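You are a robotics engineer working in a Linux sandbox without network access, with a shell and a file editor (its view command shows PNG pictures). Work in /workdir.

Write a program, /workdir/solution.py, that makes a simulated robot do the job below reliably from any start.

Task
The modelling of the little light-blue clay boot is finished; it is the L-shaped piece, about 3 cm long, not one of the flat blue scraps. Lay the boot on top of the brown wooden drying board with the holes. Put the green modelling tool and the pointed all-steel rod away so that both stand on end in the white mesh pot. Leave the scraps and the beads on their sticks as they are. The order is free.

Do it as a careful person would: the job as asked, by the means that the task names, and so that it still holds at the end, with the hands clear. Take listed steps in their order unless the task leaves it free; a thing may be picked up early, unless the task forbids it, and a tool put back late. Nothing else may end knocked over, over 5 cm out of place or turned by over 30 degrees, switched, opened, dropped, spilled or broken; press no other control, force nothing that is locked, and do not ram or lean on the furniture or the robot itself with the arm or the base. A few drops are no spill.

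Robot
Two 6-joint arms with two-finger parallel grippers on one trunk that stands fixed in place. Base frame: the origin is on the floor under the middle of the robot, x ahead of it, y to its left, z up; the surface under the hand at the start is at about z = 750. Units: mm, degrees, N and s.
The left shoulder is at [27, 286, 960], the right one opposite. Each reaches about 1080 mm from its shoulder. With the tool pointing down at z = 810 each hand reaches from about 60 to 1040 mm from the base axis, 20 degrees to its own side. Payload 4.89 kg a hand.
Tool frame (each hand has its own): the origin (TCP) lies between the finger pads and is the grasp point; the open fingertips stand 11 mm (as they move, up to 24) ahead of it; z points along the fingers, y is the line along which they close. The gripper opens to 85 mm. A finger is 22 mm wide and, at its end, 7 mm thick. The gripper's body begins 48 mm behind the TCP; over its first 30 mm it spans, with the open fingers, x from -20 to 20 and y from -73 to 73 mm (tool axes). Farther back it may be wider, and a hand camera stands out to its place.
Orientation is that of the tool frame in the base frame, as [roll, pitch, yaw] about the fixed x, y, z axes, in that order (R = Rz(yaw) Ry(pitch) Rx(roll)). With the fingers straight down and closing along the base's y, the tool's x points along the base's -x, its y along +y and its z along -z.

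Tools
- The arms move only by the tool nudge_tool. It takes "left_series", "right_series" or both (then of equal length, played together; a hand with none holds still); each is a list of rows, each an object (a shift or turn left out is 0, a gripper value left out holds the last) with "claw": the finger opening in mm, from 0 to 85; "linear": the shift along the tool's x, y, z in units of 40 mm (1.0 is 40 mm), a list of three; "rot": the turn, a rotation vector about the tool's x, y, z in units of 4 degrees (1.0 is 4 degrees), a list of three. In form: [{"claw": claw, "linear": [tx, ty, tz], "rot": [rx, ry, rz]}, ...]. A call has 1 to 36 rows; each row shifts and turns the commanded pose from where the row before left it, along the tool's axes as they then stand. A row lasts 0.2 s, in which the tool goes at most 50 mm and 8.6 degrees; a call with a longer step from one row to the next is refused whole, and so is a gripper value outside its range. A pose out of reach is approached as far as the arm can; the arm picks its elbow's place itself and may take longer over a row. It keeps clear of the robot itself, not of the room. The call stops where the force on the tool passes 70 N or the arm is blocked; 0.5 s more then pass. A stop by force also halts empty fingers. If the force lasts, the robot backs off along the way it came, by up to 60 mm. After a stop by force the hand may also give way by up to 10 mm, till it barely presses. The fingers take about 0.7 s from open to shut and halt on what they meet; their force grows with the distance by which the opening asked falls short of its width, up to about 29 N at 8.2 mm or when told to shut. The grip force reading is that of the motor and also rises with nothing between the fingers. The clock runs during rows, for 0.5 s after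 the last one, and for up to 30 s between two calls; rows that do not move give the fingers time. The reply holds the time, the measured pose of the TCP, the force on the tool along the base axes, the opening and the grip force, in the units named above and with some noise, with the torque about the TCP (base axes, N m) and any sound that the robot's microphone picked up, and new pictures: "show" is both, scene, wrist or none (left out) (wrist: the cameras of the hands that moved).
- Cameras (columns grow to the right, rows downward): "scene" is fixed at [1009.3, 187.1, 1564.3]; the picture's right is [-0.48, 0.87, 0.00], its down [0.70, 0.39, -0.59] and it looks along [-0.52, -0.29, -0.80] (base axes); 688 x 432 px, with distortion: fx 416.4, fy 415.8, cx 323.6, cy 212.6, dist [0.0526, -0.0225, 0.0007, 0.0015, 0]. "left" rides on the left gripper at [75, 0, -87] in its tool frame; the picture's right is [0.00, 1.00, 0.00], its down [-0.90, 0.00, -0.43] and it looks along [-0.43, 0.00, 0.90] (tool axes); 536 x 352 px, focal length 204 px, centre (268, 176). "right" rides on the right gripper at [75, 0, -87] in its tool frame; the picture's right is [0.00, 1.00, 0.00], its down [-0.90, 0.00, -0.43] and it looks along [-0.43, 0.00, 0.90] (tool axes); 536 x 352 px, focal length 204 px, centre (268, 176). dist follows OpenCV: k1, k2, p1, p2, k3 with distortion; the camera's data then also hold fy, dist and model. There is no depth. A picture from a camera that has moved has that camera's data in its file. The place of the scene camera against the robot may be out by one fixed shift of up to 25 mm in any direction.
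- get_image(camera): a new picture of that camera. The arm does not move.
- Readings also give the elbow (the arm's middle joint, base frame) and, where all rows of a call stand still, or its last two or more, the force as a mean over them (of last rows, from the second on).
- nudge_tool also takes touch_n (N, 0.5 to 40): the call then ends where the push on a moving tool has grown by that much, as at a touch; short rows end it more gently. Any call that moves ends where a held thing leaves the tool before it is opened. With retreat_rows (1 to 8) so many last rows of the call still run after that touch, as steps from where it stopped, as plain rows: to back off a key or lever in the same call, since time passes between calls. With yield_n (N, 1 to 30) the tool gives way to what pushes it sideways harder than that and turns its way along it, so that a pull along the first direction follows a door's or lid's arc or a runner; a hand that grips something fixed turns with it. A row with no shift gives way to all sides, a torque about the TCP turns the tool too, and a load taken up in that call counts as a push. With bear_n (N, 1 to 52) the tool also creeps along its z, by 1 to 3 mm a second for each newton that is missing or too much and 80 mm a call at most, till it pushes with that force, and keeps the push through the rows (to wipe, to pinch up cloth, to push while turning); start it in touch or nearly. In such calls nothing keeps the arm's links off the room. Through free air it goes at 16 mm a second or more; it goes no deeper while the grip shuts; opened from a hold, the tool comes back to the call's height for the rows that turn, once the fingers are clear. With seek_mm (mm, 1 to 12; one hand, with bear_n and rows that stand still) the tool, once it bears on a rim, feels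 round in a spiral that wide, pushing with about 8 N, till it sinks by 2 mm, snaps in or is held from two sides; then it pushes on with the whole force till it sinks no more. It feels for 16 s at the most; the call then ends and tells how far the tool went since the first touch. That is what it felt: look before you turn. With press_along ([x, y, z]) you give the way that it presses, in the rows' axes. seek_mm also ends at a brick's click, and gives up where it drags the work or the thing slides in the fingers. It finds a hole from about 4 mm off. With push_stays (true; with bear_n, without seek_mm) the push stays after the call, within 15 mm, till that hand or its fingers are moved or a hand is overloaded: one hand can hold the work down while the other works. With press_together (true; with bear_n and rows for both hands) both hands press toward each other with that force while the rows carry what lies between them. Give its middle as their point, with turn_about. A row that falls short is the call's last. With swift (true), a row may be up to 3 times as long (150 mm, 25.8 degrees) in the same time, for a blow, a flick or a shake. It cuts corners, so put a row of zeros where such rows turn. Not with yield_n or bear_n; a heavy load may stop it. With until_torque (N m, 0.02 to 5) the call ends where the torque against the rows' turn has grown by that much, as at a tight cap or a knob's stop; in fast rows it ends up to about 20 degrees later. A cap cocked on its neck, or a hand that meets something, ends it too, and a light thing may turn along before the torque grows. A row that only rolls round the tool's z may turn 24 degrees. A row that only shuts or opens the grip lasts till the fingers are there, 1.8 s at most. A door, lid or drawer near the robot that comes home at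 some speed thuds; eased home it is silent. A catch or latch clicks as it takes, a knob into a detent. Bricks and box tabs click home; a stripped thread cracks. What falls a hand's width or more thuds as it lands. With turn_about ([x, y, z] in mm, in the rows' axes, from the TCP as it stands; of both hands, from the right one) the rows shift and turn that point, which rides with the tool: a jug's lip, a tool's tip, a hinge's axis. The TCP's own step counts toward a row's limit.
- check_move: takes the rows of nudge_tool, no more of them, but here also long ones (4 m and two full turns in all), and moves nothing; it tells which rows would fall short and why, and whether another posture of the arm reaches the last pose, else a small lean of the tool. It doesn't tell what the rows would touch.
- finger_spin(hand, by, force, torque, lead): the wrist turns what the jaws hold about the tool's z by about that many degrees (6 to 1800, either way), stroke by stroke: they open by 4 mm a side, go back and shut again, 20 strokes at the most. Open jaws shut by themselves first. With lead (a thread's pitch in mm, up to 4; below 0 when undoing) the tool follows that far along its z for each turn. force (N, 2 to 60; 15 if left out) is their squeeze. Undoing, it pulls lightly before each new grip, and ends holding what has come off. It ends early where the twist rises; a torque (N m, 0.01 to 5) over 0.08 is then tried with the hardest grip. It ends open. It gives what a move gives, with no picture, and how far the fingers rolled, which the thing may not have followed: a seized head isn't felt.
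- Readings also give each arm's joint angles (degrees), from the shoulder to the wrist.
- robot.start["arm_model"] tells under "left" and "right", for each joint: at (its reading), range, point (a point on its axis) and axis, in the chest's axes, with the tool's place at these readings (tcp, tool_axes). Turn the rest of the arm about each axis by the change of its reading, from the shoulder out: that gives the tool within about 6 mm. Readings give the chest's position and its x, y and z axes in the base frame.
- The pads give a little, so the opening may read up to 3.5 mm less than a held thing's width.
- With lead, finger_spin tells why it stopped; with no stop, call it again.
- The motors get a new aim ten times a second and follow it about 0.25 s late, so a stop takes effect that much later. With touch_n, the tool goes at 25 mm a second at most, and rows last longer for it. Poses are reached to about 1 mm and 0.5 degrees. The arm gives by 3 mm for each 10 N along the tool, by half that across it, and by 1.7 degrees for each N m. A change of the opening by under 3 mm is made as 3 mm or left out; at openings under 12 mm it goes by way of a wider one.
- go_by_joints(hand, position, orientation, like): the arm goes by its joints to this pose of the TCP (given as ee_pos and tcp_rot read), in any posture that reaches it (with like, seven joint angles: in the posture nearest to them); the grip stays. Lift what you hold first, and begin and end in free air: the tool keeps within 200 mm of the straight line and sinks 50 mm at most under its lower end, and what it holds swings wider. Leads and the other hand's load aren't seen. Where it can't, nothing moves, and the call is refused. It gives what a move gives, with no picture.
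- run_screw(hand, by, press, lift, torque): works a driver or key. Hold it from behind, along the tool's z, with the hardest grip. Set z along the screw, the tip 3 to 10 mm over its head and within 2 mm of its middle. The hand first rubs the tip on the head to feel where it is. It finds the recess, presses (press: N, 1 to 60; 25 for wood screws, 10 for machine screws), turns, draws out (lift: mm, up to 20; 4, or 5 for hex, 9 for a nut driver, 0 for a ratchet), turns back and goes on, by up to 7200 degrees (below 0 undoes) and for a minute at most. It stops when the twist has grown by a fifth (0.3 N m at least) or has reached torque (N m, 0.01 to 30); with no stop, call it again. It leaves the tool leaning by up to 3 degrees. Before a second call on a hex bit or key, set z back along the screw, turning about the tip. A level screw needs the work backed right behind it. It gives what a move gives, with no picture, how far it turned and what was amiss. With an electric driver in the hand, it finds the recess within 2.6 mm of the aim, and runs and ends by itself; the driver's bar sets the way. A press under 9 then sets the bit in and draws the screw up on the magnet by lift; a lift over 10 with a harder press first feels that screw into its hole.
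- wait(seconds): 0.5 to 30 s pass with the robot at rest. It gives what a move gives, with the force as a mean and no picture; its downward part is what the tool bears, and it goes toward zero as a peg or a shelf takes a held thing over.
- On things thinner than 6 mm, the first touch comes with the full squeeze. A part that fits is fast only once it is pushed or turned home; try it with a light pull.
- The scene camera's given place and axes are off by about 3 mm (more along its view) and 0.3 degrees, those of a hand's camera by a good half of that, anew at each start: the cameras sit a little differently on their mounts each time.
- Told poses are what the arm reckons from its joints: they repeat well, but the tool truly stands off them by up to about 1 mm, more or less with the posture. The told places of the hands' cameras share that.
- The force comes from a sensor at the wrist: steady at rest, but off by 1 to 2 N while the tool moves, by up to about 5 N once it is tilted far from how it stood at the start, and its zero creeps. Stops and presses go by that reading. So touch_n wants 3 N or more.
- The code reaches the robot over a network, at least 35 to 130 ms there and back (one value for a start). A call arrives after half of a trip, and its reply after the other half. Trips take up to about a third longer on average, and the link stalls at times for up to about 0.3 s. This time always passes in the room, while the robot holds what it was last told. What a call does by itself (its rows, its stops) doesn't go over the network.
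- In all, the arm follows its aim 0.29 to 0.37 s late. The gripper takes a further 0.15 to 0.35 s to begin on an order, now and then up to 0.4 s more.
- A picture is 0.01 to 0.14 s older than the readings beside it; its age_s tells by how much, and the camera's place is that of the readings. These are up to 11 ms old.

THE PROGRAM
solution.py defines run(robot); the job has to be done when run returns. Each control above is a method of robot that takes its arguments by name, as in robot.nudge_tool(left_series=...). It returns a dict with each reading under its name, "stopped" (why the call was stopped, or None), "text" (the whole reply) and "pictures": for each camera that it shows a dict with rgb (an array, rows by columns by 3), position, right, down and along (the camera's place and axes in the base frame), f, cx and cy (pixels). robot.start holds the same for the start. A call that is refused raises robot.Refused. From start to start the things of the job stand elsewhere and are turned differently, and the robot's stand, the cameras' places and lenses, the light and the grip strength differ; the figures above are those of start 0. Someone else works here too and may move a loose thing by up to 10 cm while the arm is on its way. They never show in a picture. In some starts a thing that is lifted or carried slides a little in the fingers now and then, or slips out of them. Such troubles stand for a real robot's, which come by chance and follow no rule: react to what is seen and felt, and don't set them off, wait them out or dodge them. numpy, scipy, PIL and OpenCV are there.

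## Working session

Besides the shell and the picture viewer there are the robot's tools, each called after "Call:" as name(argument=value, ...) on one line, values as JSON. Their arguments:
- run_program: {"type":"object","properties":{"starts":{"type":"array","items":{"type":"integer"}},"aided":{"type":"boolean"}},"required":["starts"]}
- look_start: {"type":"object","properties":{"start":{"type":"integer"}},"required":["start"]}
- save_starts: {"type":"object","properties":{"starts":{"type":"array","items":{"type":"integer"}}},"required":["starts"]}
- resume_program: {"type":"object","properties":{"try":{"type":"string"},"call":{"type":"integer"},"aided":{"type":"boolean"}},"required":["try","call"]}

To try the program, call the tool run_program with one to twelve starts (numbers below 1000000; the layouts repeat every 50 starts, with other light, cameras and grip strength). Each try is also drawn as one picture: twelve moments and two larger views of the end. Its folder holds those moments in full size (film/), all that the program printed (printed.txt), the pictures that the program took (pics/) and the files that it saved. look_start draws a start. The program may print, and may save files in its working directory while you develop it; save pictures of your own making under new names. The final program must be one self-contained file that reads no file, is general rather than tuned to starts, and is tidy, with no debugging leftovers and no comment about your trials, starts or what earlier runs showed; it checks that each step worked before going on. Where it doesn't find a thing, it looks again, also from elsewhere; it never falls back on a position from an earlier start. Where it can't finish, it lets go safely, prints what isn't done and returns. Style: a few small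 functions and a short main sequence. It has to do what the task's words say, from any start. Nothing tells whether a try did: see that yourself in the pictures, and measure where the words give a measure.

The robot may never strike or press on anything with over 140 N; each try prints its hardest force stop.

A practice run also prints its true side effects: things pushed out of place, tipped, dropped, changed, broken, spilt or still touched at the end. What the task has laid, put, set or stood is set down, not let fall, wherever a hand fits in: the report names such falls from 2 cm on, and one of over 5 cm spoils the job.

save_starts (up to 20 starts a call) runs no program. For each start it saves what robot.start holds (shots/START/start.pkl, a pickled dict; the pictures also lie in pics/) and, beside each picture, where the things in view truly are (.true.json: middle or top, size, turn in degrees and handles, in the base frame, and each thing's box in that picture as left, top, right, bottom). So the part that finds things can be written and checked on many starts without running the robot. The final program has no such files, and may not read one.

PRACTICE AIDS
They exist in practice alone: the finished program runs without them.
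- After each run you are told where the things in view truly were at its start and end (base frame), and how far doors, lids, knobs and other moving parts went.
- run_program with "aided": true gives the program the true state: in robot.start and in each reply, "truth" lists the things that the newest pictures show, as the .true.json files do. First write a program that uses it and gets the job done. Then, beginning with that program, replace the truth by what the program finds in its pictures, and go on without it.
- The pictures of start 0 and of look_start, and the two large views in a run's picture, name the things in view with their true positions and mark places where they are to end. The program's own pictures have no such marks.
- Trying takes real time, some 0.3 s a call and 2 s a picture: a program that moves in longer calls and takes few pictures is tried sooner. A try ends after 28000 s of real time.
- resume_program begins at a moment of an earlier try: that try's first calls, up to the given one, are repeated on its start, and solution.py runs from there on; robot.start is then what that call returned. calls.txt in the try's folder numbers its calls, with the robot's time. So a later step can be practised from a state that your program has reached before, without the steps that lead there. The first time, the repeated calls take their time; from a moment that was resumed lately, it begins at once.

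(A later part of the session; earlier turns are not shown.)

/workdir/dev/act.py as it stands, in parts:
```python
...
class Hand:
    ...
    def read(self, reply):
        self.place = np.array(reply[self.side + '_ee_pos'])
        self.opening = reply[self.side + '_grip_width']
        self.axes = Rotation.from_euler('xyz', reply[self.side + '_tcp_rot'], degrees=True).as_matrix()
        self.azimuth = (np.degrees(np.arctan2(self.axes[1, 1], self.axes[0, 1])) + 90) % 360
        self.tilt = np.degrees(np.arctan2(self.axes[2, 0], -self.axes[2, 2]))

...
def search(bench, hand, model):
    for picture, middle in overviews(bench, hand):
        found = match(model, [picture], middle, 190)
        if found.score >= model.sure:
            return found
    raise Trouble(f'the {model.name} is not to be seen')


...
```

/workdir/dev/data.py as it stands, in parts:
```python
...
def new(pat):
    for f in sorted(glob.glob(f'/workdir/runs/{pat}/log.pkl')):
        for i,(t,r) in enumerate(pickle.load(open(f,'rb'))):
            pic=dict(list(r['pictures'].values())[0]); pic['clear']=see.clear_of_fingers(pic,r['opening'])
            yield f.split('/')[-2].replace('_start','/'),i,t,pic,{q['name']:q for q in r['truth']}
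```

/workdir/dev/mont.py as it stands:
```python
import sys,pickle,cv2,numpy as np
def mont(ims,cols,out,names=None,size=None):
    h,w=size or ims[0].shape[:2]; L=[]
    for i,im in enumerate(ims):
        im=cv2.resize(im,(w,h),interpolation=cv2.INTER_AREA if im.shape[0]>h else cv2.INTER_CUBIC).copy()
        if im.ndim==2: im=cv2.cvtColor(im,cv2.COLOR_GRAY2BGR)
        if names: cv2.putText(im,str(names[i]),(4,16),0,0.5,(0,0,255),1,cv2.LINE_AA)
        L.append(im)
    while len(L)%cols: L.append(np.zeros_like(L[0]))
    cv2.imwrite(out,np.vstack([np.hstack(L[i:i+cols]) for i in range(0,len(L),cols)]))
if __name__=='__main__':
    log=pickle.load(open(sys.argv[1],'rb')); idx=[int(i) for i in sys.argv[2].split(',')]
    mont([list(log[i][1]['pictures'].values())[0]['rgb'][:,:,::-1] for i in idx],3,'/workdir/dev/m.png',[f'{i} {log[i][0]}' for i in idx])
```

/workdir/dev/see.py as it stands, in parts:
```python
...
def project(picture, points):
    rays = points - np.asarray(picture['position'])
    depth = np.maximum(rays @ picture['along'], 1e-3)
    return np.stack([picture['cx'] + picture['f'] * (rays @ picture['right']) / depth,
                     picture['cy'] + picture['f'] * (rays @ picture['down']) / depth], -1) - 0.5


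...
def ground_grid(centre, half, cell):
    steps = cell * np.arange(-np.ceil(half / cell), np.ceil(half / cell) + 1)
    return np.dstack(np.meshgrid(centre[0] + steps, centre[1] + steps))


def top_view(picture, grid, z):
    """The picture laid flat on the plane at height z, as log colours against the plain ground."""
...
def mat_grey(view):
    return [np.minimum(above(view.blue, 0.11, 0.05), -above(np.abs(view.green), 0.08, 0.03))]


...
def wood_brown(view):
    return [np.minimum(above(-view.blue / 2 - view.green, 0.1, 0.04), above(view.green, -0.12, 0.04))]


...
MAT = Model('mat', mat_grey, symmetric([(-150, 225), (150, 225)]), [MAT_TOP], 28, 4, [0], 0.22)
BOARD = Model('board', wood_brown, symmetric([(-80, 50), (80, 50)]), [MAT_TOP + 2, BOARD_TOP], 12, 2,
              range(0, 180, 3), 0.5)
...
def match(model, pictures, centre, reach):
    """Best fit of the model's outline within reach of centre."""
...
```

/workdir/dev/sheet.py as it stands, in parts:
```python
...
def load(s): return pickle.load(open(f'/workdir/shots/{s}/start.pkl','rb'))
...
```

```bash
cd /workdir; python dev/summ.py 015 | cut -c1-420 | head -120
```

```text
== 015_start12
  pinch | 8.1 8.1 7.5 7.5 9.1 8.3 8.3 9.1 8.3 8.8 | 8.1 8.1 7.5 7.5 9.1 8.3 8.3 9.1 8.1 8.3
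   sv:mat .34, sv:pot .54, sv:pot .21!, fb:board .86, s:boot .79, c:boot .86, held:boot .50, c:board .37, held:boot .51, fb:board .77, laid:boot .81, s:rod .47, c:rod .52, lp:pot .57, lp:pot .48, in:rod .51, s:tool .61, c:tool .59, lp:pot .49, lp:pot .44, in:tool .47
   end {'boot': '[771. 52. 783.]', 'board': '[818. 106. 765.] -108.0 0', 'tool': '[492. 128. 814.] 38.0 83', 'pot': '[495. 143. 754.] -93.0', 'rod': '[486. 140. 814.] 50.0 73'}
== 015_start15
  pinch | 7.9 7.9 7.9 7.9 8.4 | 7.9 7.9 7.9 7.9 8.4 | 7.9 7.9 7.9 7.9 8.4 | 7.9 7.9 7.9 7.9 8.4 | 7.9 7.9 7.9 7.9 8.4 | 7.9 7.9 7.9 7.9 8.4 | 7.9 7.9 7.9 7.9 8.4 | 7.9 7.9 7.9 7.9 8.4 | 7.9 7.9 7.9 7.9 8.4 | 7.9 7.9 7.9 7.9 8.4
   sv:mat .61, sv:pot .56, fb:board .84, s:boot .78, c:boot .85, held:boot .12, 
   **('the boot is not in the fingers',)
  , fb:board .83, laid:boot .17!, fb:board .83, s:boot .74, c:boot .86, held:boot .09, 
   **('the boot is not in the fingers',)
  , fb:board .83, laid:boot .21!, fb:board .83, s:boot .65, c:boot .83, held:boot .49, c:board .40, held:boot .13, 
   **('the boot is not in the fingers',)
  , fb:board .84, laid:boot .17!, fb:board .84, s:boot .62, c:boot .64, held:boot .26, 
   **('the boot is not in the fingers',)
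  , fb:board .83, laid:boot .17!, fb:board .83, s:boot .60, c:boot .67, held:boot .39, c:board .36, held:boot .38, fb:board .75, laid:boot .70, s:rod .45, c:rod .49, lp:pot .54, EXTRA', ['heard: thud']), 
   **('it slipped out of the fingers',)
  , lp:pot .48, in:rod .59, s:tool .61, c:tool .60, lp:pot .52, lp:pot .46, in:tool .65
   end {'boot': '[674. 209. 782.]', 'board': '[718. 256. 765.] -108.0 0', 'tool': '[ 266. -271. 814.] -19.0 96', 'rod': '[ 272. -257. 815.] -5.0 74', 'pot': '[ 280. -269. 754.] 40.0'}
== 015_start17
  pinch | 8.2 8.2 8.2 8.2 8.5 | 8.2 8.2 8.2 8.2 8.5
   sv:mat .33, sv:pot .46, sv:pot .31, fb:board .78, s:boot .79, c:boot .83, held:boot .47, c:board .33, held:boot .48, fb:board .71, laid:boot .82, s:rod .46, c:rod .48, lp:pot .52, lp:pot .44, in:rod .60, s:tool .61, c:tool .60, lp:pot .45, lp:pot .38, in:tool .56
   end {'boot': '[718. 3. 784.]', 'board': '[768. 56. 765.] -108.0 0', 'tool': '[ 403. -202. 817.] -51.0 57', 'pot': '[ 410. -213. 754.] -112.0', 'rod': '[ 396. -201. 815.] 12.0 109'}
== 015_start26
  pinch | 7.9 7.9 7.9 7.9 7.9 7.9 7.9 7.7 9.7 8.8 | 7.9 7.9 7.9 7.9 7.9 7.9 7.9 7.7 7.7 9.2
   sv:mat .36, sv:pot .52, fb:board .51, s:boot .76, c:boot .85, held:boot .51, c:board .33, held:boot .52, fb:board .48, fb:board .30, fb:board .39, 
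   **('the board is not to be seen',)
  , fb:board .48, fb:board .29, fb:board .40, 
   **('the board is not to be seen',)
  , fb:board .48, fb:board .29, fb:board .40, 
   **('the board is not to be seen',)
  , fb:board .49, fb:board .30, fb:board .39, 
   **('the board is not to be seen',)
  , fb:board .48, fb:board .29, fb:board .38, 
   **('the board is not to be seen',)
  , fb:board .48, fb:board .30, fb:board .40, 
   **('the board is not to be seen',)
  , fb:board .48, fb:board .29, fb:board .41, 
   **('the board is not to be seen',)
  , fb:board .48, fb:board .30, fb:board .40, 
   **('the board is not to be seen',)
  , fb:board .48, fb:board .30, fb:board .40, 
   **('the board is not to be seen',)
  , fb:board .48, fb:board .30, fb:board .40, 
   **('the board is not to be seen',)
  , fb:board .48, fb:board .30, fb:board .40, 
   **('the board is not to be seen',)
  , s:rod .42, c:rod .50, lp:pot .52, lp:pot .43, in:rod .40, s:tool .61, c:tool .60, lp:pot .46, lp:pot .38, in:tool .53
   end {'boot': '[672. 49. 783.]', 'board': '[718. 106. 765.] -108.0 0', 'tool': '[390. 134. 817.] 12.0 60', 'pot': '[397. 134. 754.] -173.0', 'rod': '[387. 127. 815.] 82.0 71'}
== 015_start29
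  pinch | 8.0 8.0 8.0 8.0 8.0 8.0 8.3 8.8 | 8.0 8.0 8.0 8.0 8.0 8.0 8.3 8.8 | 8.0 8.0 8.0 8.0 8.0 8.0 8.3 8.8 | 8.0 8.0 8.0 8.0 8.0 8.0 8.3 8.8 | 8.0 8.0 8.0 8.0 8.0 8.0 8.3 8.8 | 8.0 8.0 8.0 8.0 8.0 8.0 8.3 8.8
   sv:mat .34, sv:pot .33, sv:pot .35, sv:pot .21!, sv:pot .21!, fb:board .81, s:boot .76, c:boot .85, held:boot .11, 
   **('the boot is not in the fingers',)
  , fb:board .79, laid:boot .15!, fb:board .79, s:boot .73, c:boot .87, held:boot .21, 
   **('the boot is not in the fingers',)
  , fb:board .80, laid:boot .15!, fb:board .80, s:boot .76, c:boot .82, held:boot .25, 
   **('the boot is not in the fingers',)
  , fb:board .69, laid:boot .17!, fb:board .70, s:boot .46!, s:boot .47!, s:boot .47!, s:boot .45!, s:boot .32!, s:boot .33!, 
   **('the arm does not reach',)
  , fb:board .69, laid:boot .15!, fb:board .68, s:boot .45!, s:boot .45!, s:boot .45!, s:boot .46!, s:boot .40!, s:boot .43!, 
   **('the arm does not reach',)
  , fb:board .69, laid:boot .16!, fb:board .69, s:boot .46!, s:boot .45!, s:boot .46!, s:boot .47!, s:boot .45!, s:boot .46!, 
   **('the arm does not reach',)
  , fb:board .70, laid:boot .17!, s:rod .46, c:rod .48, lp:pot .61, lp:pot .56, in:rod .65, s:tool .61, c:tool .59, lp:pot .54, lp:pot .52, in:tool .45
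   end {'boot': '[ 386. 513. 1045.]', 'board': '[818. 106. 765.] -108.0 0', 'tool': '[ 455. -217. 814.] -26.0 80', 'pot': '[ 469. -216. 754.] -154.0', 'rod': '[ 462. -202. 815.] -12.0 90'}
== 015_start8
  pinch | 7.9 7.9 7.9 7.7 9.6 8.9 | 7.9 7.9 7.9 7.7 9.6 8.9
   sv:mat .31, fb:board .56, s:boot .71, c:boot .85, held:boot .49, c:board .36, held:boot .52, fb:board .50, fb:board .38, fb:board .33!, 
   **('the board is not to be seen',)
  , fb:board .49, fb:board .40, fb:board .33!, 
   **('the board is not to be seen',)
  , fb:board .50, fb:board .40, fb:board .33!, 
   **('the board is not to be seen',)
  , fb:board .50, s:boot .47!, s:boot .45!, s:boot .42!, s:boot .40!, s:boot .42!, s:boot .22!, 
   **('the arm does not reach',)
  , fb:board .51, laid:boot .74, s:rod .49, c:rod .51, 
   **('it slipped out of the fingers',)
  , lp:pot .20!, lp:pot .13!, lp:pot .21!, lp:pot .20!, lp:pot .14!, 
   **('the pot is not to be seen',)
  , s:rod .47, c:rod .37!, lp:pot .22!, lp:pot .20!, lp:pot .13!, lp:pot .20!, lp:pot .19!, 
   **('the pot is not to be seen',)
  , lp:pot .14!, lp:pot .22!, lp:pot .13!, lp:pot .13!, lp:pot .21!, 
   **('the pot is not to be seen',)
  , s:rod .43, c:rod .39, 
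   **('it slipped out of the fingers',)
  , lp:pot .20!, lp:pot .13!, lp:pot .22!, lp:pot .20!, lp:pot .14!, 
   **('the pot is not to be seen',)
  , s:rod .44, c:rod .14, 
   **('the steel rod is no longer where it was seen',)
  , lp:pot .22!, lp:pot .20!, lp:pot .13!, lp:pot .19!, lp:pot .20!, 
   **('the pot is not to be seen',)
  , s:rod .50, c:rod .29, 
   **('the steel rod is no longer where it was seen',)
  , lp:pot .13!, lp:pot .22!, lp:pot .20!, lp:pot .13!, lp:pot .20!, 
   **('the pot is not to be seen',)
  , s:rod .48, c:rod .29, 
   **('the steel rod is no longer where it was seen',)
  , lp:pot .20!, lp:pot .13!, lp:pot .21!, lp:pot .21!, lp:pot .13!, 
   **('the pot is not to be seen',)
  , s:tool .62, c:tool .60, lp:pot .20!, lp:pot .20!, lp:pot .15!, lp:pot .22!, lp:pot .21!, 
   **('the pot is not to be seen',)
  , lp:pot .14!, lp:pot .21!, lp:pot .21!, lp:pot .13!, lp:pot .20!, 
   **('the pot is not to be seen',)
  , s:tool .59, c:tool .60, EXTRA', ['heard: thud']), 
   **('it slipped out of the fingers',)
  , lp:pot .20!, lp:pot .13!, lp:pot .21!, lp:pot .21!, lp:pot .13!, 
   **('the pot is not to be seen',)
  , s:tool .63, c:tool .61, 
   **('the fingers met something beside the green tool',)
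  , lp:pot .21!, lp:pot .20!, lp:pot .13!, lp:pot .21!, lp:pot .20!, 
   **('the pot is not to be seen',)
  , s:tool .63, c:tool .61, 
   **('the fingers met something beside the green tool',)
  , lp:pot .13!, lp:pot .22!, lp:pot .21!, lp:pot .12!, lp:pot .22!, 
   **('the pot is not to be seen',)
  , s:tool .64, c:tool .61, 
   **('the fingers met something beside the green tool',)
  , lp:pot .21!, lp:pot .14!, lp:pot .21!, lp:pot .19!, lp:pot .13!, 
   **('the pot is not to be seen',)
  , s:tool .64, c:tool .61, 
   **('the fingers met something beside the green tool',)
```

```bash
cd /workdir && for s in 29 15; do echo "#### $s"; grep -v prepare_pinch runs/015_start$s/trace.txt | grep -E "pick_boot |truth creased|MATCH (confirm|check_boot_held) boot|let_go|picture" | grep -vE "find_board|survey|search" | sed 's/lay_boot\///; s/\[[- ]*180\. *-\?0\. /[/' | cut -c1-140 | head -44; done
```

```text
#### 29
     truth creased clay boot [703. -28. 758.] None None
50 pick_boot l t 70.1 n6  [689.4  -6.2 950.1] [-148.] F [-0.2, -0.7, 0.8] w 22.4 g 0.0  
51 pick_boot l t 71.8 n4  [689.4  -5.3 814.8] [-148.] F [0.2, 0.6, 1.3] w 22.4 g 0.0  
52 pick_boot l t 72.9 n2  [725.   -6.3 815.1] [-148.] F [-0.5, -0.1, 1.2] w 22.4 g 0.2  
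53 pick_boot l t 73.7 n1  [725.8  -6.3 800.7] [-148.] F [0.1, -0.4, 1.7] w 22.4 g 0.2  
54 pick_boot picture 4
   MATCH confirm boot 0.85 [701.4 -19.9] 30.5 err [-1.6  8.1] true_yaw None z 758.0
55 pick_boot l t 74.8 n1  [714.6 -12.  790.4] [-150.] F [1.0, 0.0, 0.8] w 22.4 g 0.0  
56 pick_boot l t 76.0 n3  [714.8 -12.  778.6] [-150.] F [-0.2, -0.3, 1.1] w 22.4 g 0.1  
57 pick_boot l t 77.5 claw 8.5 [714.9 -12.  778.5] [-150.] F [-0.1, -0.3, 0.9] w 8.8 g 0.1  
58 pick_boot l t 79.2 n5  [714.9 -12.1 815.4] [-150.] F [0.1, 0.2, 0.4] w 8.8 g 0.1  
59 pick_boot/check_boot_held picture 5
   MATCH check_boot_held boot 0.11 [696.6 -15.1] 38.0 err [-5.4 11.9] true_yaw None z 758.0
60 let_go l t 80.2 n1  [688.3 -11.8 814.8] [-150.] F [0.3, -0.2, 0.0] w 8.8 g 0.0  
61 let_go l t 81.1 n1  [715.1 -12.3 815.9] [-150.] F [-0.2, -0.4, 0.8] w 8.8 g 0.0  
62 let_go l t 81.9 n1  [714.6 -12.3 792.6] [-150.] F [-0.2, -0.4, 1.1] w 8.8 g 0.2  
63 let_go l t 83.6 n5  [715.3 -11.8 778.5] [-150.] F [-0.2, -0.7, 1.4] w 8.8 g 0.1  
64 let_go l t 84.9 claw 24 [715.3 -11.7 778.4] [-150.] F [-0.3, -0.6, 1.3] w 23.7 g 0.1  
110 pick_boot l t 146.8 n9  [689.    0.9 951. ] [-128.] F [-0.4, -0.2, 0.7] w 22.4 g 0.0  
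111 pick_boot l t 148.3 n4  [689.5   0.4 815. ] [-128.] F [-0.1, 0.0, 1.0] w 22.4 g 0.1  
112 pick_boot l t 149.2 n1  [716.7   0.8 814.7] [-128.] F [0.3, -0.5, 0.9] w 22.4 g 0.0  
113 pick_boot l t 150.1 n1  [717.9   0.6 799.9] [-128.] F [0.0, -0.7, 1.0] w 22.4 g 0.1  
114 pick_boot picture 9
   MATCH confirm boot 0.87 [698.6 -19.9] 49.0 err [-3.4  7.1] true_yaw None z 758.0
115 pick_boot l t 151.1 n1  [708.2  -8.2 790.5] [-131.] F [0.4, -0.5, 1.1] w 22.4 g 0.1  
116 pick_boot l t 152.4 n3  [708.5  -8.1 779.2] [-131.] F [0.1, -0.2, 1.5] w 22.4 g 0.1  
117 pick_boot l t 153.7 claw 8.5 [708.6  -8.1 779.2] [-131.] F [0.2, -0.6, 1.6] w 8.8 g 0.0  
118 pick_boot l t 155.3 n5  [708.4  -8.2 814.7] [-131.] F [0.2, -0.3, 0.8] w 8.8 g 0.0  
119 pick_boot/check_boot_held picture 10
   MATCH check_boot_held boot 0.21 [693.4 -24.8] 28.0996509329091 err [-8.6  2.2] true_yaw None z 758.0
120 let_go l t 156.4 n1  [689.6  -7.6 815.2] [-131.] F [0.2, 0.0, 0.8] w 8.8 g 0.2  
121 let_go l t 157.2 n1  [708.2  -8.2 815.1] [-131.] F [-0.2, 0.7, 0.6] w 8.8 g 0.0  
122 let_go l t 158.2 n1  [709.5  -8.2 794.2] [-131.] F [0.1, -0.1, 1.3] w 8.3 g 0.1  
123 let_go l t 160.1 n6  [708.2  -8.1 779.2] [-131.] F [0.0, 0.1, 1.4] w 8.8 g 0.1  
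124 let_go l t 161.4 claw 24 [708.1  -8.  778.9] [-131.] F [-0.3, 0.2, 1.4] w 23.7 g 0.0  
170 pick_boot l t 224.8 n12  [689.2   4.1 950.9] [-108.] F [-0.6, -0.3, 1.1] w 22.4 g 0.0  
171 pick_boot l t 226.2 n4  [688.7   5.1 814.7] [-108.] F [0.1, 0.1, 1.0] w 22.4 g 0.0  
172 pick_boot l t 227.1 n1  [706.9   4.  815.4] [-108.] F [-0.4, 0.5, 0.9] w 22.4 g 0.0  
173 pick_boot l t 228.0 n1  [706.9   3.8 799.1] [-108.] F [-0.2, -0.3, 1.1] w 22.4 g 0.1  
174 pick_boot picture 14
   MATCH confirm boot 0.82 [694.4 -22. ] 70.5 err [-5.6  5. ] true_yaw None z 758.0
175 pick_boot l t 229.0 n1  [699.5  -7.4 791.5] [-110.] F [-0.1, 0.0, 0.5] w 22.4 g 0.2  
176 pick_boot l t 230.4 n4  [699.7  -7.4 778.2] [-110.] F [-0.2, -0.6, 0.8] w 22.4 g 0.1  
177 pick_boot l t 236.1 claw 8.5 [699.8  -7.4 778.3] [-110.] F [0.1, -0.2, 1.1] w 8.8 g 0.0  
#### 15
     truth creased clay boot [603. 122. 758.] None None
37 pick_boot l t 53.7 n5  [585.  141.2 949.6] [-148.] F [0.1, 0.1, 0.0] w 22.1 g 0.0  
38 pick_boot l t 55.2 n4  [585.2 139.5 814.9] [-148.] F [0.9, 0.1, 0.6] w 22.1 g 0.0  
39 pick_boot l t 56.3 n2  [626.8 141.6 814.8] [-148.] F [0.0, -0.1, 0.1] w 22.1 g 0.1  
40 pick_boot l t 57.2 n1  [624.8 139.7 800.2] [-148.] F [0.2, 0.0, 0.2] w 22.1 g 0.1  
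41 pick_boot picture 4
   MATCH confirm boot 0.85 [603.  126.7] 32.0 err [0.  4.7] true_yaw None z 758.0
42 pick_boot l t 58.3 n1  [616.4 134.9 790.6] [-148.] F [0.6, 0.4, -0.2] w 22.1 g 0.1  
43 pick_boot l t 59.6 n3  [616.4 135.1 779. ] [-148.] F [0.1, -0.1, -0.1] w 22.1 g 0.1  
     truth creased clay boot [602. 119. 758.] None None
44 pick_boot l t 60.9 claw 8.5 [616.3 135.  779. ] [-148.] F [0.4, 0.0, 0.2] w 8.4 g 0.0  
45 pick_boot l t 62.6 n5  [616.3 134.9 814.9] [-148.] F [0.5, 0.1, -0.7] w 8.4 g 0.0  
46 pick_boot/check_boot_held picture 5
   MATCH check_boot_held boot 0.12 [598.3 121.8] 11.001570803503881 err [-3.7  2.8] true_yaw None z 758.0
47 let_go l t 63.6 n1  [584.6 134.7 815.3] [-148.] F [0.6, 0.3, 0.1] w 8.4 g 0.1  
48 let_go l t 64.6 n1  [616.6 134.9 814.5] [-148.] F [0.2, 0.2, -0.3] w 8.4 g 0.2  
49 let_go l t 65.5 n1  [616.3 135.  794.2] [-148.] F [0.4, 0.6, 0.5] w 8.4 g 0.0  
50 let_go l t 67.4 n6  [616.1 134.9 779.1] [-148.] F [0.6, 0.5, 0.2] w 8.4 g 0.1  
     truth creased clay boot [599. 118. 758.] None None
51 let_go l t 68.7 claw 24 [616.  134.8 779.1] [-148.] F [0.5, 0.6, 0.4] w 24.5 g 0.1  
85 pick_boot l t 116.9 n9  [585.3 142.9 950.6] [-128.] F [0.2, -0.2, -0.2] w 22.1 g 0.1  
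86 pick_boot l t 118.4 n4  [585.9 142.5 814.4] [-128.] F [0.2, -0.3, 0.0] w 22.1 g 0.0  
87 pick_boot l t 119.3 n1  [614.4 143.8 815.2] [-128.] F [-0.3, -0.1, -0.4] w 22.1 g 0.0  
88 pick_boot l t 120.2 n1  [615.2 142.7 800.1] [-128.] F [0.6, -0.2, 0.1] w 22.1 g 0.1  
89 pick_boot picture 9
   MATCH confirm boot 0.86 [598.1 123.2] 49.0 err [-0.9  5.2] true_yaw None z 758.0
90 pick_boot l t 121.2 n1  [608.1 134.1 790.8] [-131.] F [0.5, 0.1, 0.4] w 22.1 g 0.2  
91 pick_boot l t 122.8 n4  [608.4 135.1 778.3] [-131.] F [0.2, -0.3, 0.4] w 22.1 g 0.2  
     truth creased clay boot [599. 115. 758.] None None
92 pick_boot l t 124.0 claw 8.5 [608.5 135.1 778.2] [-131.] F [0.4, -0.1, 0.4] w 8.4 g 0.1  
93 pick_boot l t 125.8 n5  [608.3 135.3 815.6] [-131.] F [0.0, 0.0, -0.4] w 8.4 g 0.1  
94 pick_boot/check_boot_held picture 10
   MATCH check_boot_held boot 0.09 [593.3 118.7] 28.199650934504035 err [-5.7  3.7] true_yaw None z 758.0
95 let_go l t 126.8 n1  [585.1 135.5 815.8] [-131.] F [0.4, -0.4, -0.2] w 8.4 g 0.0  
96 let_go l t 127.7 n1  [608.6 134.5 814.7] [ 179.   -0. -131.] F [0.5, 0.2, -0.3] w 8.4 g 0.0  
97 let_go l t 128.6 n1  [608.4 135.1 793.2] [-131.] F [0.1, 0.1, 0.2] w 8.4 g 0.1  
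     truth creased clay boot [602. 115. 760.] None None
98 let_go l t 130.5 n6  [608.5 135.  778.4] [-131.] F [0.5, -0.2, 0.7] w 8.4 g 0.1  
     truth creased clay boot [598. 114. 758.] None None
99 let_go l t 131.8 claw 24 [608.5 135.  778.5] [-131.] F [0.1, -0.2, 0.5] w 24.5 g 0.1  
133 pick_boot l t 180.2 n10  [584.8 139.6 950.4] [-120.] F [0.2, -0.3, 0.0] w 22.1 g 0.0  
134 pick_boot l t 181.7 n4  [585.4 141.6 815.8] [-120.] F [0.2, -0.1, 0.0] w 22.1 g 0.1  
135 pick_boot l t 182.6 n1  [611.2 140.  814.1] [-120.] F [0.3, 0.0, -0.1] w 22.1 g 0.1  
136 pick_boot l t 183.5 n1  [611.5 139.6 800.1] [-120.] F [-0.1, 0.4, -0.1] w 22.1 g 0.1  
```

```bash
cd /workdir && grep -v prepare_pinch runs/015_start29/trace.txt | sed -n '/^177 /,/^196 /p' | sed 's/lay_boot\///; s/\[[- ]*180\. *-\?0\. /[/' | cut -c1-140; cat > dev/crop.py <<'E'
import sys,pickle,cv2,numpy as np
sys.path.insert(0,'/workdir/dev')
from mont import mont
ims=[];names=[]
box=(198,130,338,250); cols=5
for a in sys.argv[1:]:
    if a.startswith('box='): box=eval(a[4:]); continue
    if a.startswith('cols='): cols=int(a[5:]); continue
    r,idx=a.split(':'); log=pickle.load(open(f'/workdir/runs/{r.replace("/","_start")}/log.pkl','rb'))
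    for i in map(int,idx.split(',')):
        im=list(log[i][1]['pictures'].values())[0]['rgb'][box[1]:box[3],box[0]:box[2],::-1]; ims.append(im); names.append(f'{r} {i} {log[i][0].split("/")[-1]}')
w=1500//cols
mont(ims,cols,'/workdir/dev/m.png',names,(w*(box[3]-box[1])//(box[2]-box[0]),w))
E
python dev/crop.py 015/29:4,5,9,10,14,15 015/15:4,5,9,10,14,15,20,21,25 014/0:5,6 015/17:4,5 015/12:5
```

```text
177 pick_boot l t 236.1 claw 8.5 [699.8  -7.4 778.3] [-110.] F [0.1, -0.2, 1.1] w 8.8 g 0.0  
     truth creased clay boot [701. -23. 758.] None None
178 pick_boot l t 237.8 n5  [699.6  -7.4 815. ] [-110.] F [0.1, 0.2, 0.4] w 8.8 g 0.1  
179 pick_boot/check_boot_held picture 15
   MATCH check_boot_held boot 0.25 [689.5 -26.9] 51.0 err [-11.5  -3.9] true_yaw None z 758.0
  TROUBLE ('the boot is not in the fingers',)
180 let_go l t 238.8 n1  [689.1  -6.8 814.3] [-110.] F [0.2, 0.4, 1.2] w 8.8 g 0.0  
181 let_go l t 239.9 n1  [699.6  -7.8 815.6] [-110.] F [0.0, 0.0, 0.4] w 8.8 g 0.0  
182 let_go l t 240.7 n1  [699.6  -7.6 793.7] [-110.] F [-0.2, 0.3, 0.3] w 8.8 g 0.0  
183 let_go l t 242.6 n6  [699.8  -7.5 777.9] [-110.] F [-0.3, -0.1, 1.7] w 8.8 g 0.4  
     truth creased clay boot [694. -20. 759.] None None
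184 let_go l t 243.9 claw 24 [699.6  -7.4 777.4] [-110.] F [0.0, 0.4, 2.0] w 23.7 g 0.9  
     truth creased clay boot [694. -20. 797.] None None
185 boot_is_laid/find_board l t 244.9 n2  [699.5  -7.3 814.7] [-110.] F [-0.1, 0.0, 0.9] w 23.7 g 0.1  
     truth creased clay boot [684. -20. 798.] None None
186 boot_is_laid/find_board l t 245.8 n1  [689.   -7.5 815.5] [-110.] F [0.2, 0.1, 0.9] w 23.7 g 0.2  
     truth creased clay boot [684. -20. 932.] None None
187 boot_is_laid/find_board l t 247.3 n4  [689.6  -6.8 949.8] [-110.] F [-0.6, 0.1, 0.4] w 23.7 g 0.1  
     truth creased clay boot [652.  83. 932.] None None
188 boot_is_laid/find_board l t 250.2 n11  [664.3  82.  950.4] [-180.    5. -180.] F [0.2, -0.4, 0.5] w 23.7 g 0.2  
     truth creased clay boot [650. 114. 946.] None None
189 boot_is_laid/find_board l t 251.8 claw 85 [664.2  82.  950.6] [-180.    5. -180.] F [-0.2, -0.3, 0.3] w 85.1 g 0.1  
190 boot_is_laid/find_board picture 16
   MATCH find_board board 0.69 [820. 108.] 72 err [2. 2.] true_yaw -108.0 z 765.0
   MATCH boot_is_laid boot 0.17 [894.9  47.8] 4 err [244.9 -66.2] true_yaw None z 946.0
191 find_board l t 254.0 claw 85 [664.2  82.  950.6] [-180.    5. -180.] F [-0.3, 0.0, 0.4] w 85.1 g 0.1  
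192 find_board picture 17
   MATCH find_board board 0.70 [820. 108.] 72 err [2. 2.] true_yaw -108.0 z 765.0
     truth creased clay boot [628. -46. 944.] None None
193 pick_boot/search l t 256.7 n5  [642.9 -78.5 949.3] [ 180.    5. -180.] F [0.0, 0.7, 1.1] w 85.1 g 0.0  
194 pick_boot/search l t 257.6 claw 85 [643.2 -78.1 949.4] [-180.    5. -180.] F [0.2, 0.6, 1.4] w 85.1 g 0.1  
195 pick_boot/search picture 18
   MATCH search boot 0.46 [703.5 -76.6] 152 err [ 74.5 -30.6] true_yaw None z 944.0
     truth creased clay boot [650. 114. 945.] None None
196 pick_boot/search l t 262.1 n5  [664.5  81.4 950.7] [180.   5. 180.] F [0.2, -0.3, 0.7] w 85.1 g 0.0  
```

View /workdir/dev/m.png

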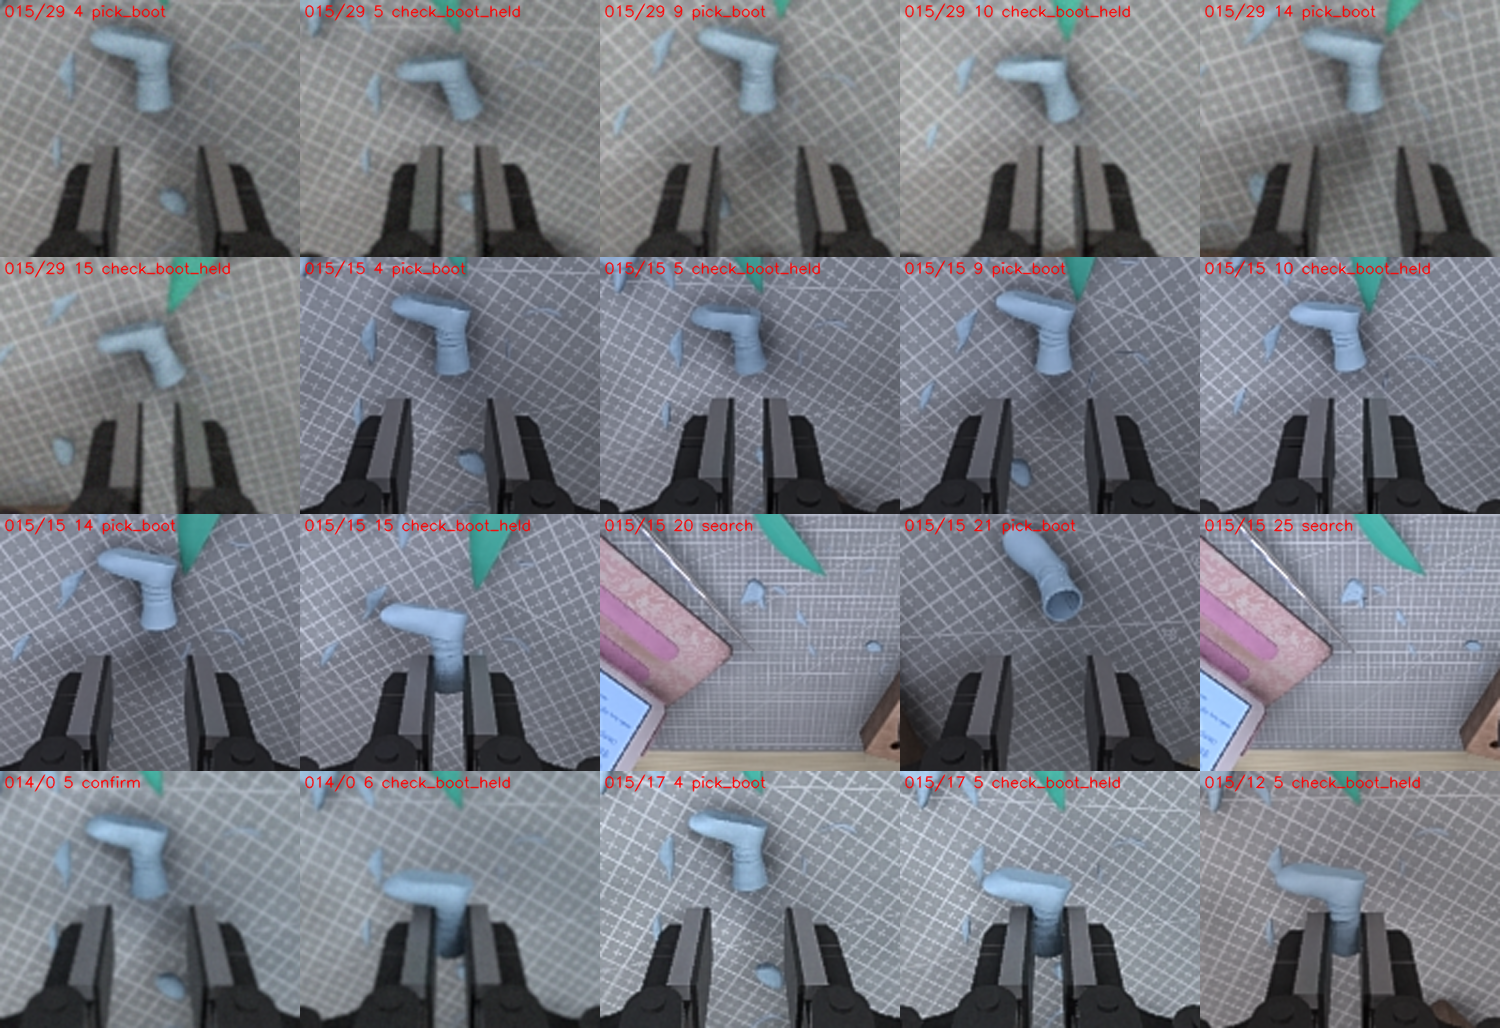

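```bash
cd /workdir; python - <<'E'
import glob,re,numpy as np
for d in sorted(glob.glob('runs/01[45]*')):
    L=open(d+'/trace.txt').read().split('\n')
    b=np.array([float(x) for x in re.search(r'\[(.*?)\]',[l for l in L if 'truth creased' in l][0]).group(1).split()])
    l=[l for l in L if 'pick_boot l' in l and 'claw 8.5' in l][0]
    p=np.array([float(x) for x in re.search(r'\[(.*?)\]',l).group(1).split()])
    u=np.array([np.cos(np.radians(32)),np.sin(np.radians(32))]); e=(p-b)[:2]
    print(d,'along %.1f lat %.1f z %.1f'%(e@u,e@[-u[1],u[0]],p[2]),re.search(r' w (\S+)',l).group(1))
E
python dev/crop.py box=0,0,536,352 cols=3 015/8:0,2 015/26:2 2>&1; grep -n "picture" runs/015_start8/trace.txt | sed -n '22,32p' | cut -c1-90;  grep -v prepare_pinch runs/015_start8/trace.txt | sed -n '/MATCH search steel rod/,$p' | head -16 | cut -c1-200
```

```text
runs/014_start0 along 14.3 lat 4.9 z 778.5 8.0
runs/014_start5 along 15.9 lat 3.4 z 778.6 8.5
runs/015_start12 along 17.9 lat 3.7 z 779.2 8.3
runs/015_start15 along 18.2 lat 4.0 z 779.0 8.4
runs/015_start17 along 14.6 lat 4.9 z 778.3 8.5
runs/015_start26 along 16.1 lat 5.6 z 779.5 9.2
runs/015_start29 along 18.6 lat 7.3 z 778.5 8.8
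runs/015_start8 along 16.9 lat 5.7 z 778.6 8.9
135:102 lay_boot/pick_boot/search picture 21
139:105 lay_boot/pick_boot/search picture 22
143:108 lay_boot/pick_boot/search picture 23
149:112 boot_is_laid/find_board picture 24
154:115 pick_tool/search picture 25
160:120 pick_tool picture 26
176:130 tool_is_stowed/look_into_pot picture 27
180:133 tool_is_stowed/look_into_pot/survey picture 28
183:136 tool_is_stowed/look_into_pot/survey picture 29
185:138 tool_is_stowed/look_into_pot picture 30
189:141 tool_is_stowed/look_into_pot/survey picture 31
   MATCH search steel rod 0.49 [ 641. -169.] 36 err [-3.  1.] true_yaw 36.0 z 756.0
116 pick_tool l t 163.3 claw 60 [ 515.8 -129.9  950.2] [-180.    5. -180.] F [0.3, 0.0, 0.2] w 60.5 g 0.0  
117 pick_tool l t 165.2 n6  [ 561.  -201.5  950.3] [ 180.    0. -144.] F [-0.1, 0.0, 0.1] w 60.5 g 0.0  
118 pick_tool l t 166.8 n4  [ 560.8 -200.9  815. ] [-180.    0. -144.] F [-0.1, 0.1, 0.2] w 60.5 g 0.1  
119 pick_tool l t 167.9 n2  [ 596.8 -201.5  814.2] [-180.   -0. -144.] F [-0.6, 0.0, -0.2] w 60.5 g 0.1  
120 pick_tool picture 26
   MATCH confirm steel rod 0.51 [ 641. -167.] 36.0 err [-3.  3.] true_yaw 36.0 z 756.0
121 pick_tool l t 169.4 claw 26 [ 596.5 -201.7  814.3] [-180.   -0. -144.] F [-0.4, 0.1, -0.2] w 26.4 g 0.1  
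122 pick_tool l t 170.4 n1  [ 608.6 -190.7  797.4] [ 180.   -0. -144.] F [0.0, -0.4, 0.1] w 26.4 g 0.0  
123 pick_tool l t 172.8 n9  [ 608.9 -190.7  777.4] [-180.    0. -144.] F [-0.1, 0.1, 1.0] w 26.4 g 0.0 STOP stopped in row 9 (left hand): the force on the tool changed by as much as was asked; the com
124 pick_tool l t 173.7 n1  [ 608.7 -190.7  778.3] [-180.    0. -144.] F [0.1, -0.1, 0.3] w 26.4 g 0.1  
     truth steel detail rod [ 642. -167.  756.] 36.0 3
125 pick_tool l t 175.4 claw 0 [ 608.7 -190.6  778.3] [-180.    0. -144.] F [0.2, -0.2, 0.0] w 7.2 g 32.1  
     truth steel detail rod [ 642. -167.  793.] 36.0 3
126 pick_tool l t 177.0 n4  [ 608.4 -190.3  815.1] [-180.    0. -144.] F [0.1, -0.2, -0.6] w 7.2 g 31.6  
     truth steel detail rod [ 595. -167.  793.] 36.0 3
```

View /workdir/dev/m.png

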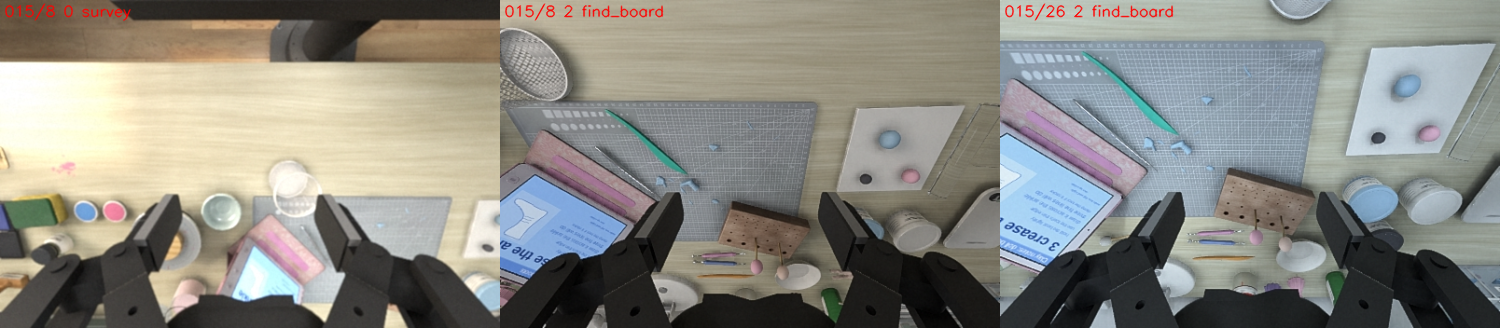

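```bash
cd /workdir && cat > dev/ev9.py <<'E'
import sys,time,itertools; sys.path.insert(0,'/workdir/dev')
from data import *
from see import *
from mont import mont
ims=[];names=[]
def rgbv(pic,g,z):
    px=project(pic,np.dstack([g,np.full(g.shape[:2],z)])).astype(np.float32); return cv2.remap(pic['rgb'],px,None,cv2.INTER_LINEAR)[...,::-1].copy()
P={}
for run,i,t,pic,T in new('01[45]*'):
    if i<3: P.setdefault(run,[]).append((pic,T))
for run,v in P.items():
    B=np.array(v[0][1]['wooden drying board']['centre']); mat=B-[103,155,0]
    f=match(MAT,[v[0][0],v[1][0]],np.array([650,0,0]),260); b=match(BOARD,[v[2][0]],B,40)
    V=top_view(v[2][0],ground_grid(B,135,2),778); 
    print(run,f'mat {f.score:.2f}',(f.place-mat)[:2],f'board {b.score:.2f}',(b.place-B)[:2],'board blue %.2f green %.2f'%(np.median(V.blue[55:80,55:80]),np.median(V.green[55:80,55:80])))
    if run in('015/8','015/26'):
        g=ground_grid(mat-[80,0,0],400,4)
        for k in (0,1):
            V=top_view(v[k][0],g,753); ims+=[rgbv(v[k][0],g,753),np.uint8(127+127*mat_grey(V)[0]*V.seen)]
        g=ground_grid(B,326,2); V=top_view(v[2][0],g,778); ims+=[rgbv(v[2][0],g,778),np.uint8(127+127*wood_brown(V)[0]*V.seen)]
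mont(ims,6,'dev/m.png',None,(250,250))
E
python dev/ev9.py
```

```text
014/0 mat 0.34 [-5.  1.] board 0.50 [-8. -2.] board blue -0.21 green -0.02
014/5 mat 0.34 [-1. -3.] board 0.79 [-2. -6.] board blue -0.26 green -0.03
015/12 mat 0.34 [-5. -3.] board 0.86 [0. 0.] board blue -0.24 green -0.04
015/15 mat 0.61 [-5. -1.] board 0.78 [ 2. -2.] board blue -0.19 green -0.05
015/17 mat 0.33 [-3.  3.] board 0.52 [-6. -4.] board blue -0.19 green -0.03
015/26 mat 0.36 [-5.  1.] board 0.28 [-4. -4.] board blue -0.18 green -0.01
015/29 mat 0.34 [-1.  1.] board 0.83 [2. 4.] board blue -0.27 green -0.02
015/8 mat 0.31 [-79.  -1.] board 0.75 [0. 0.] board blue -0.22 green -0.02
```

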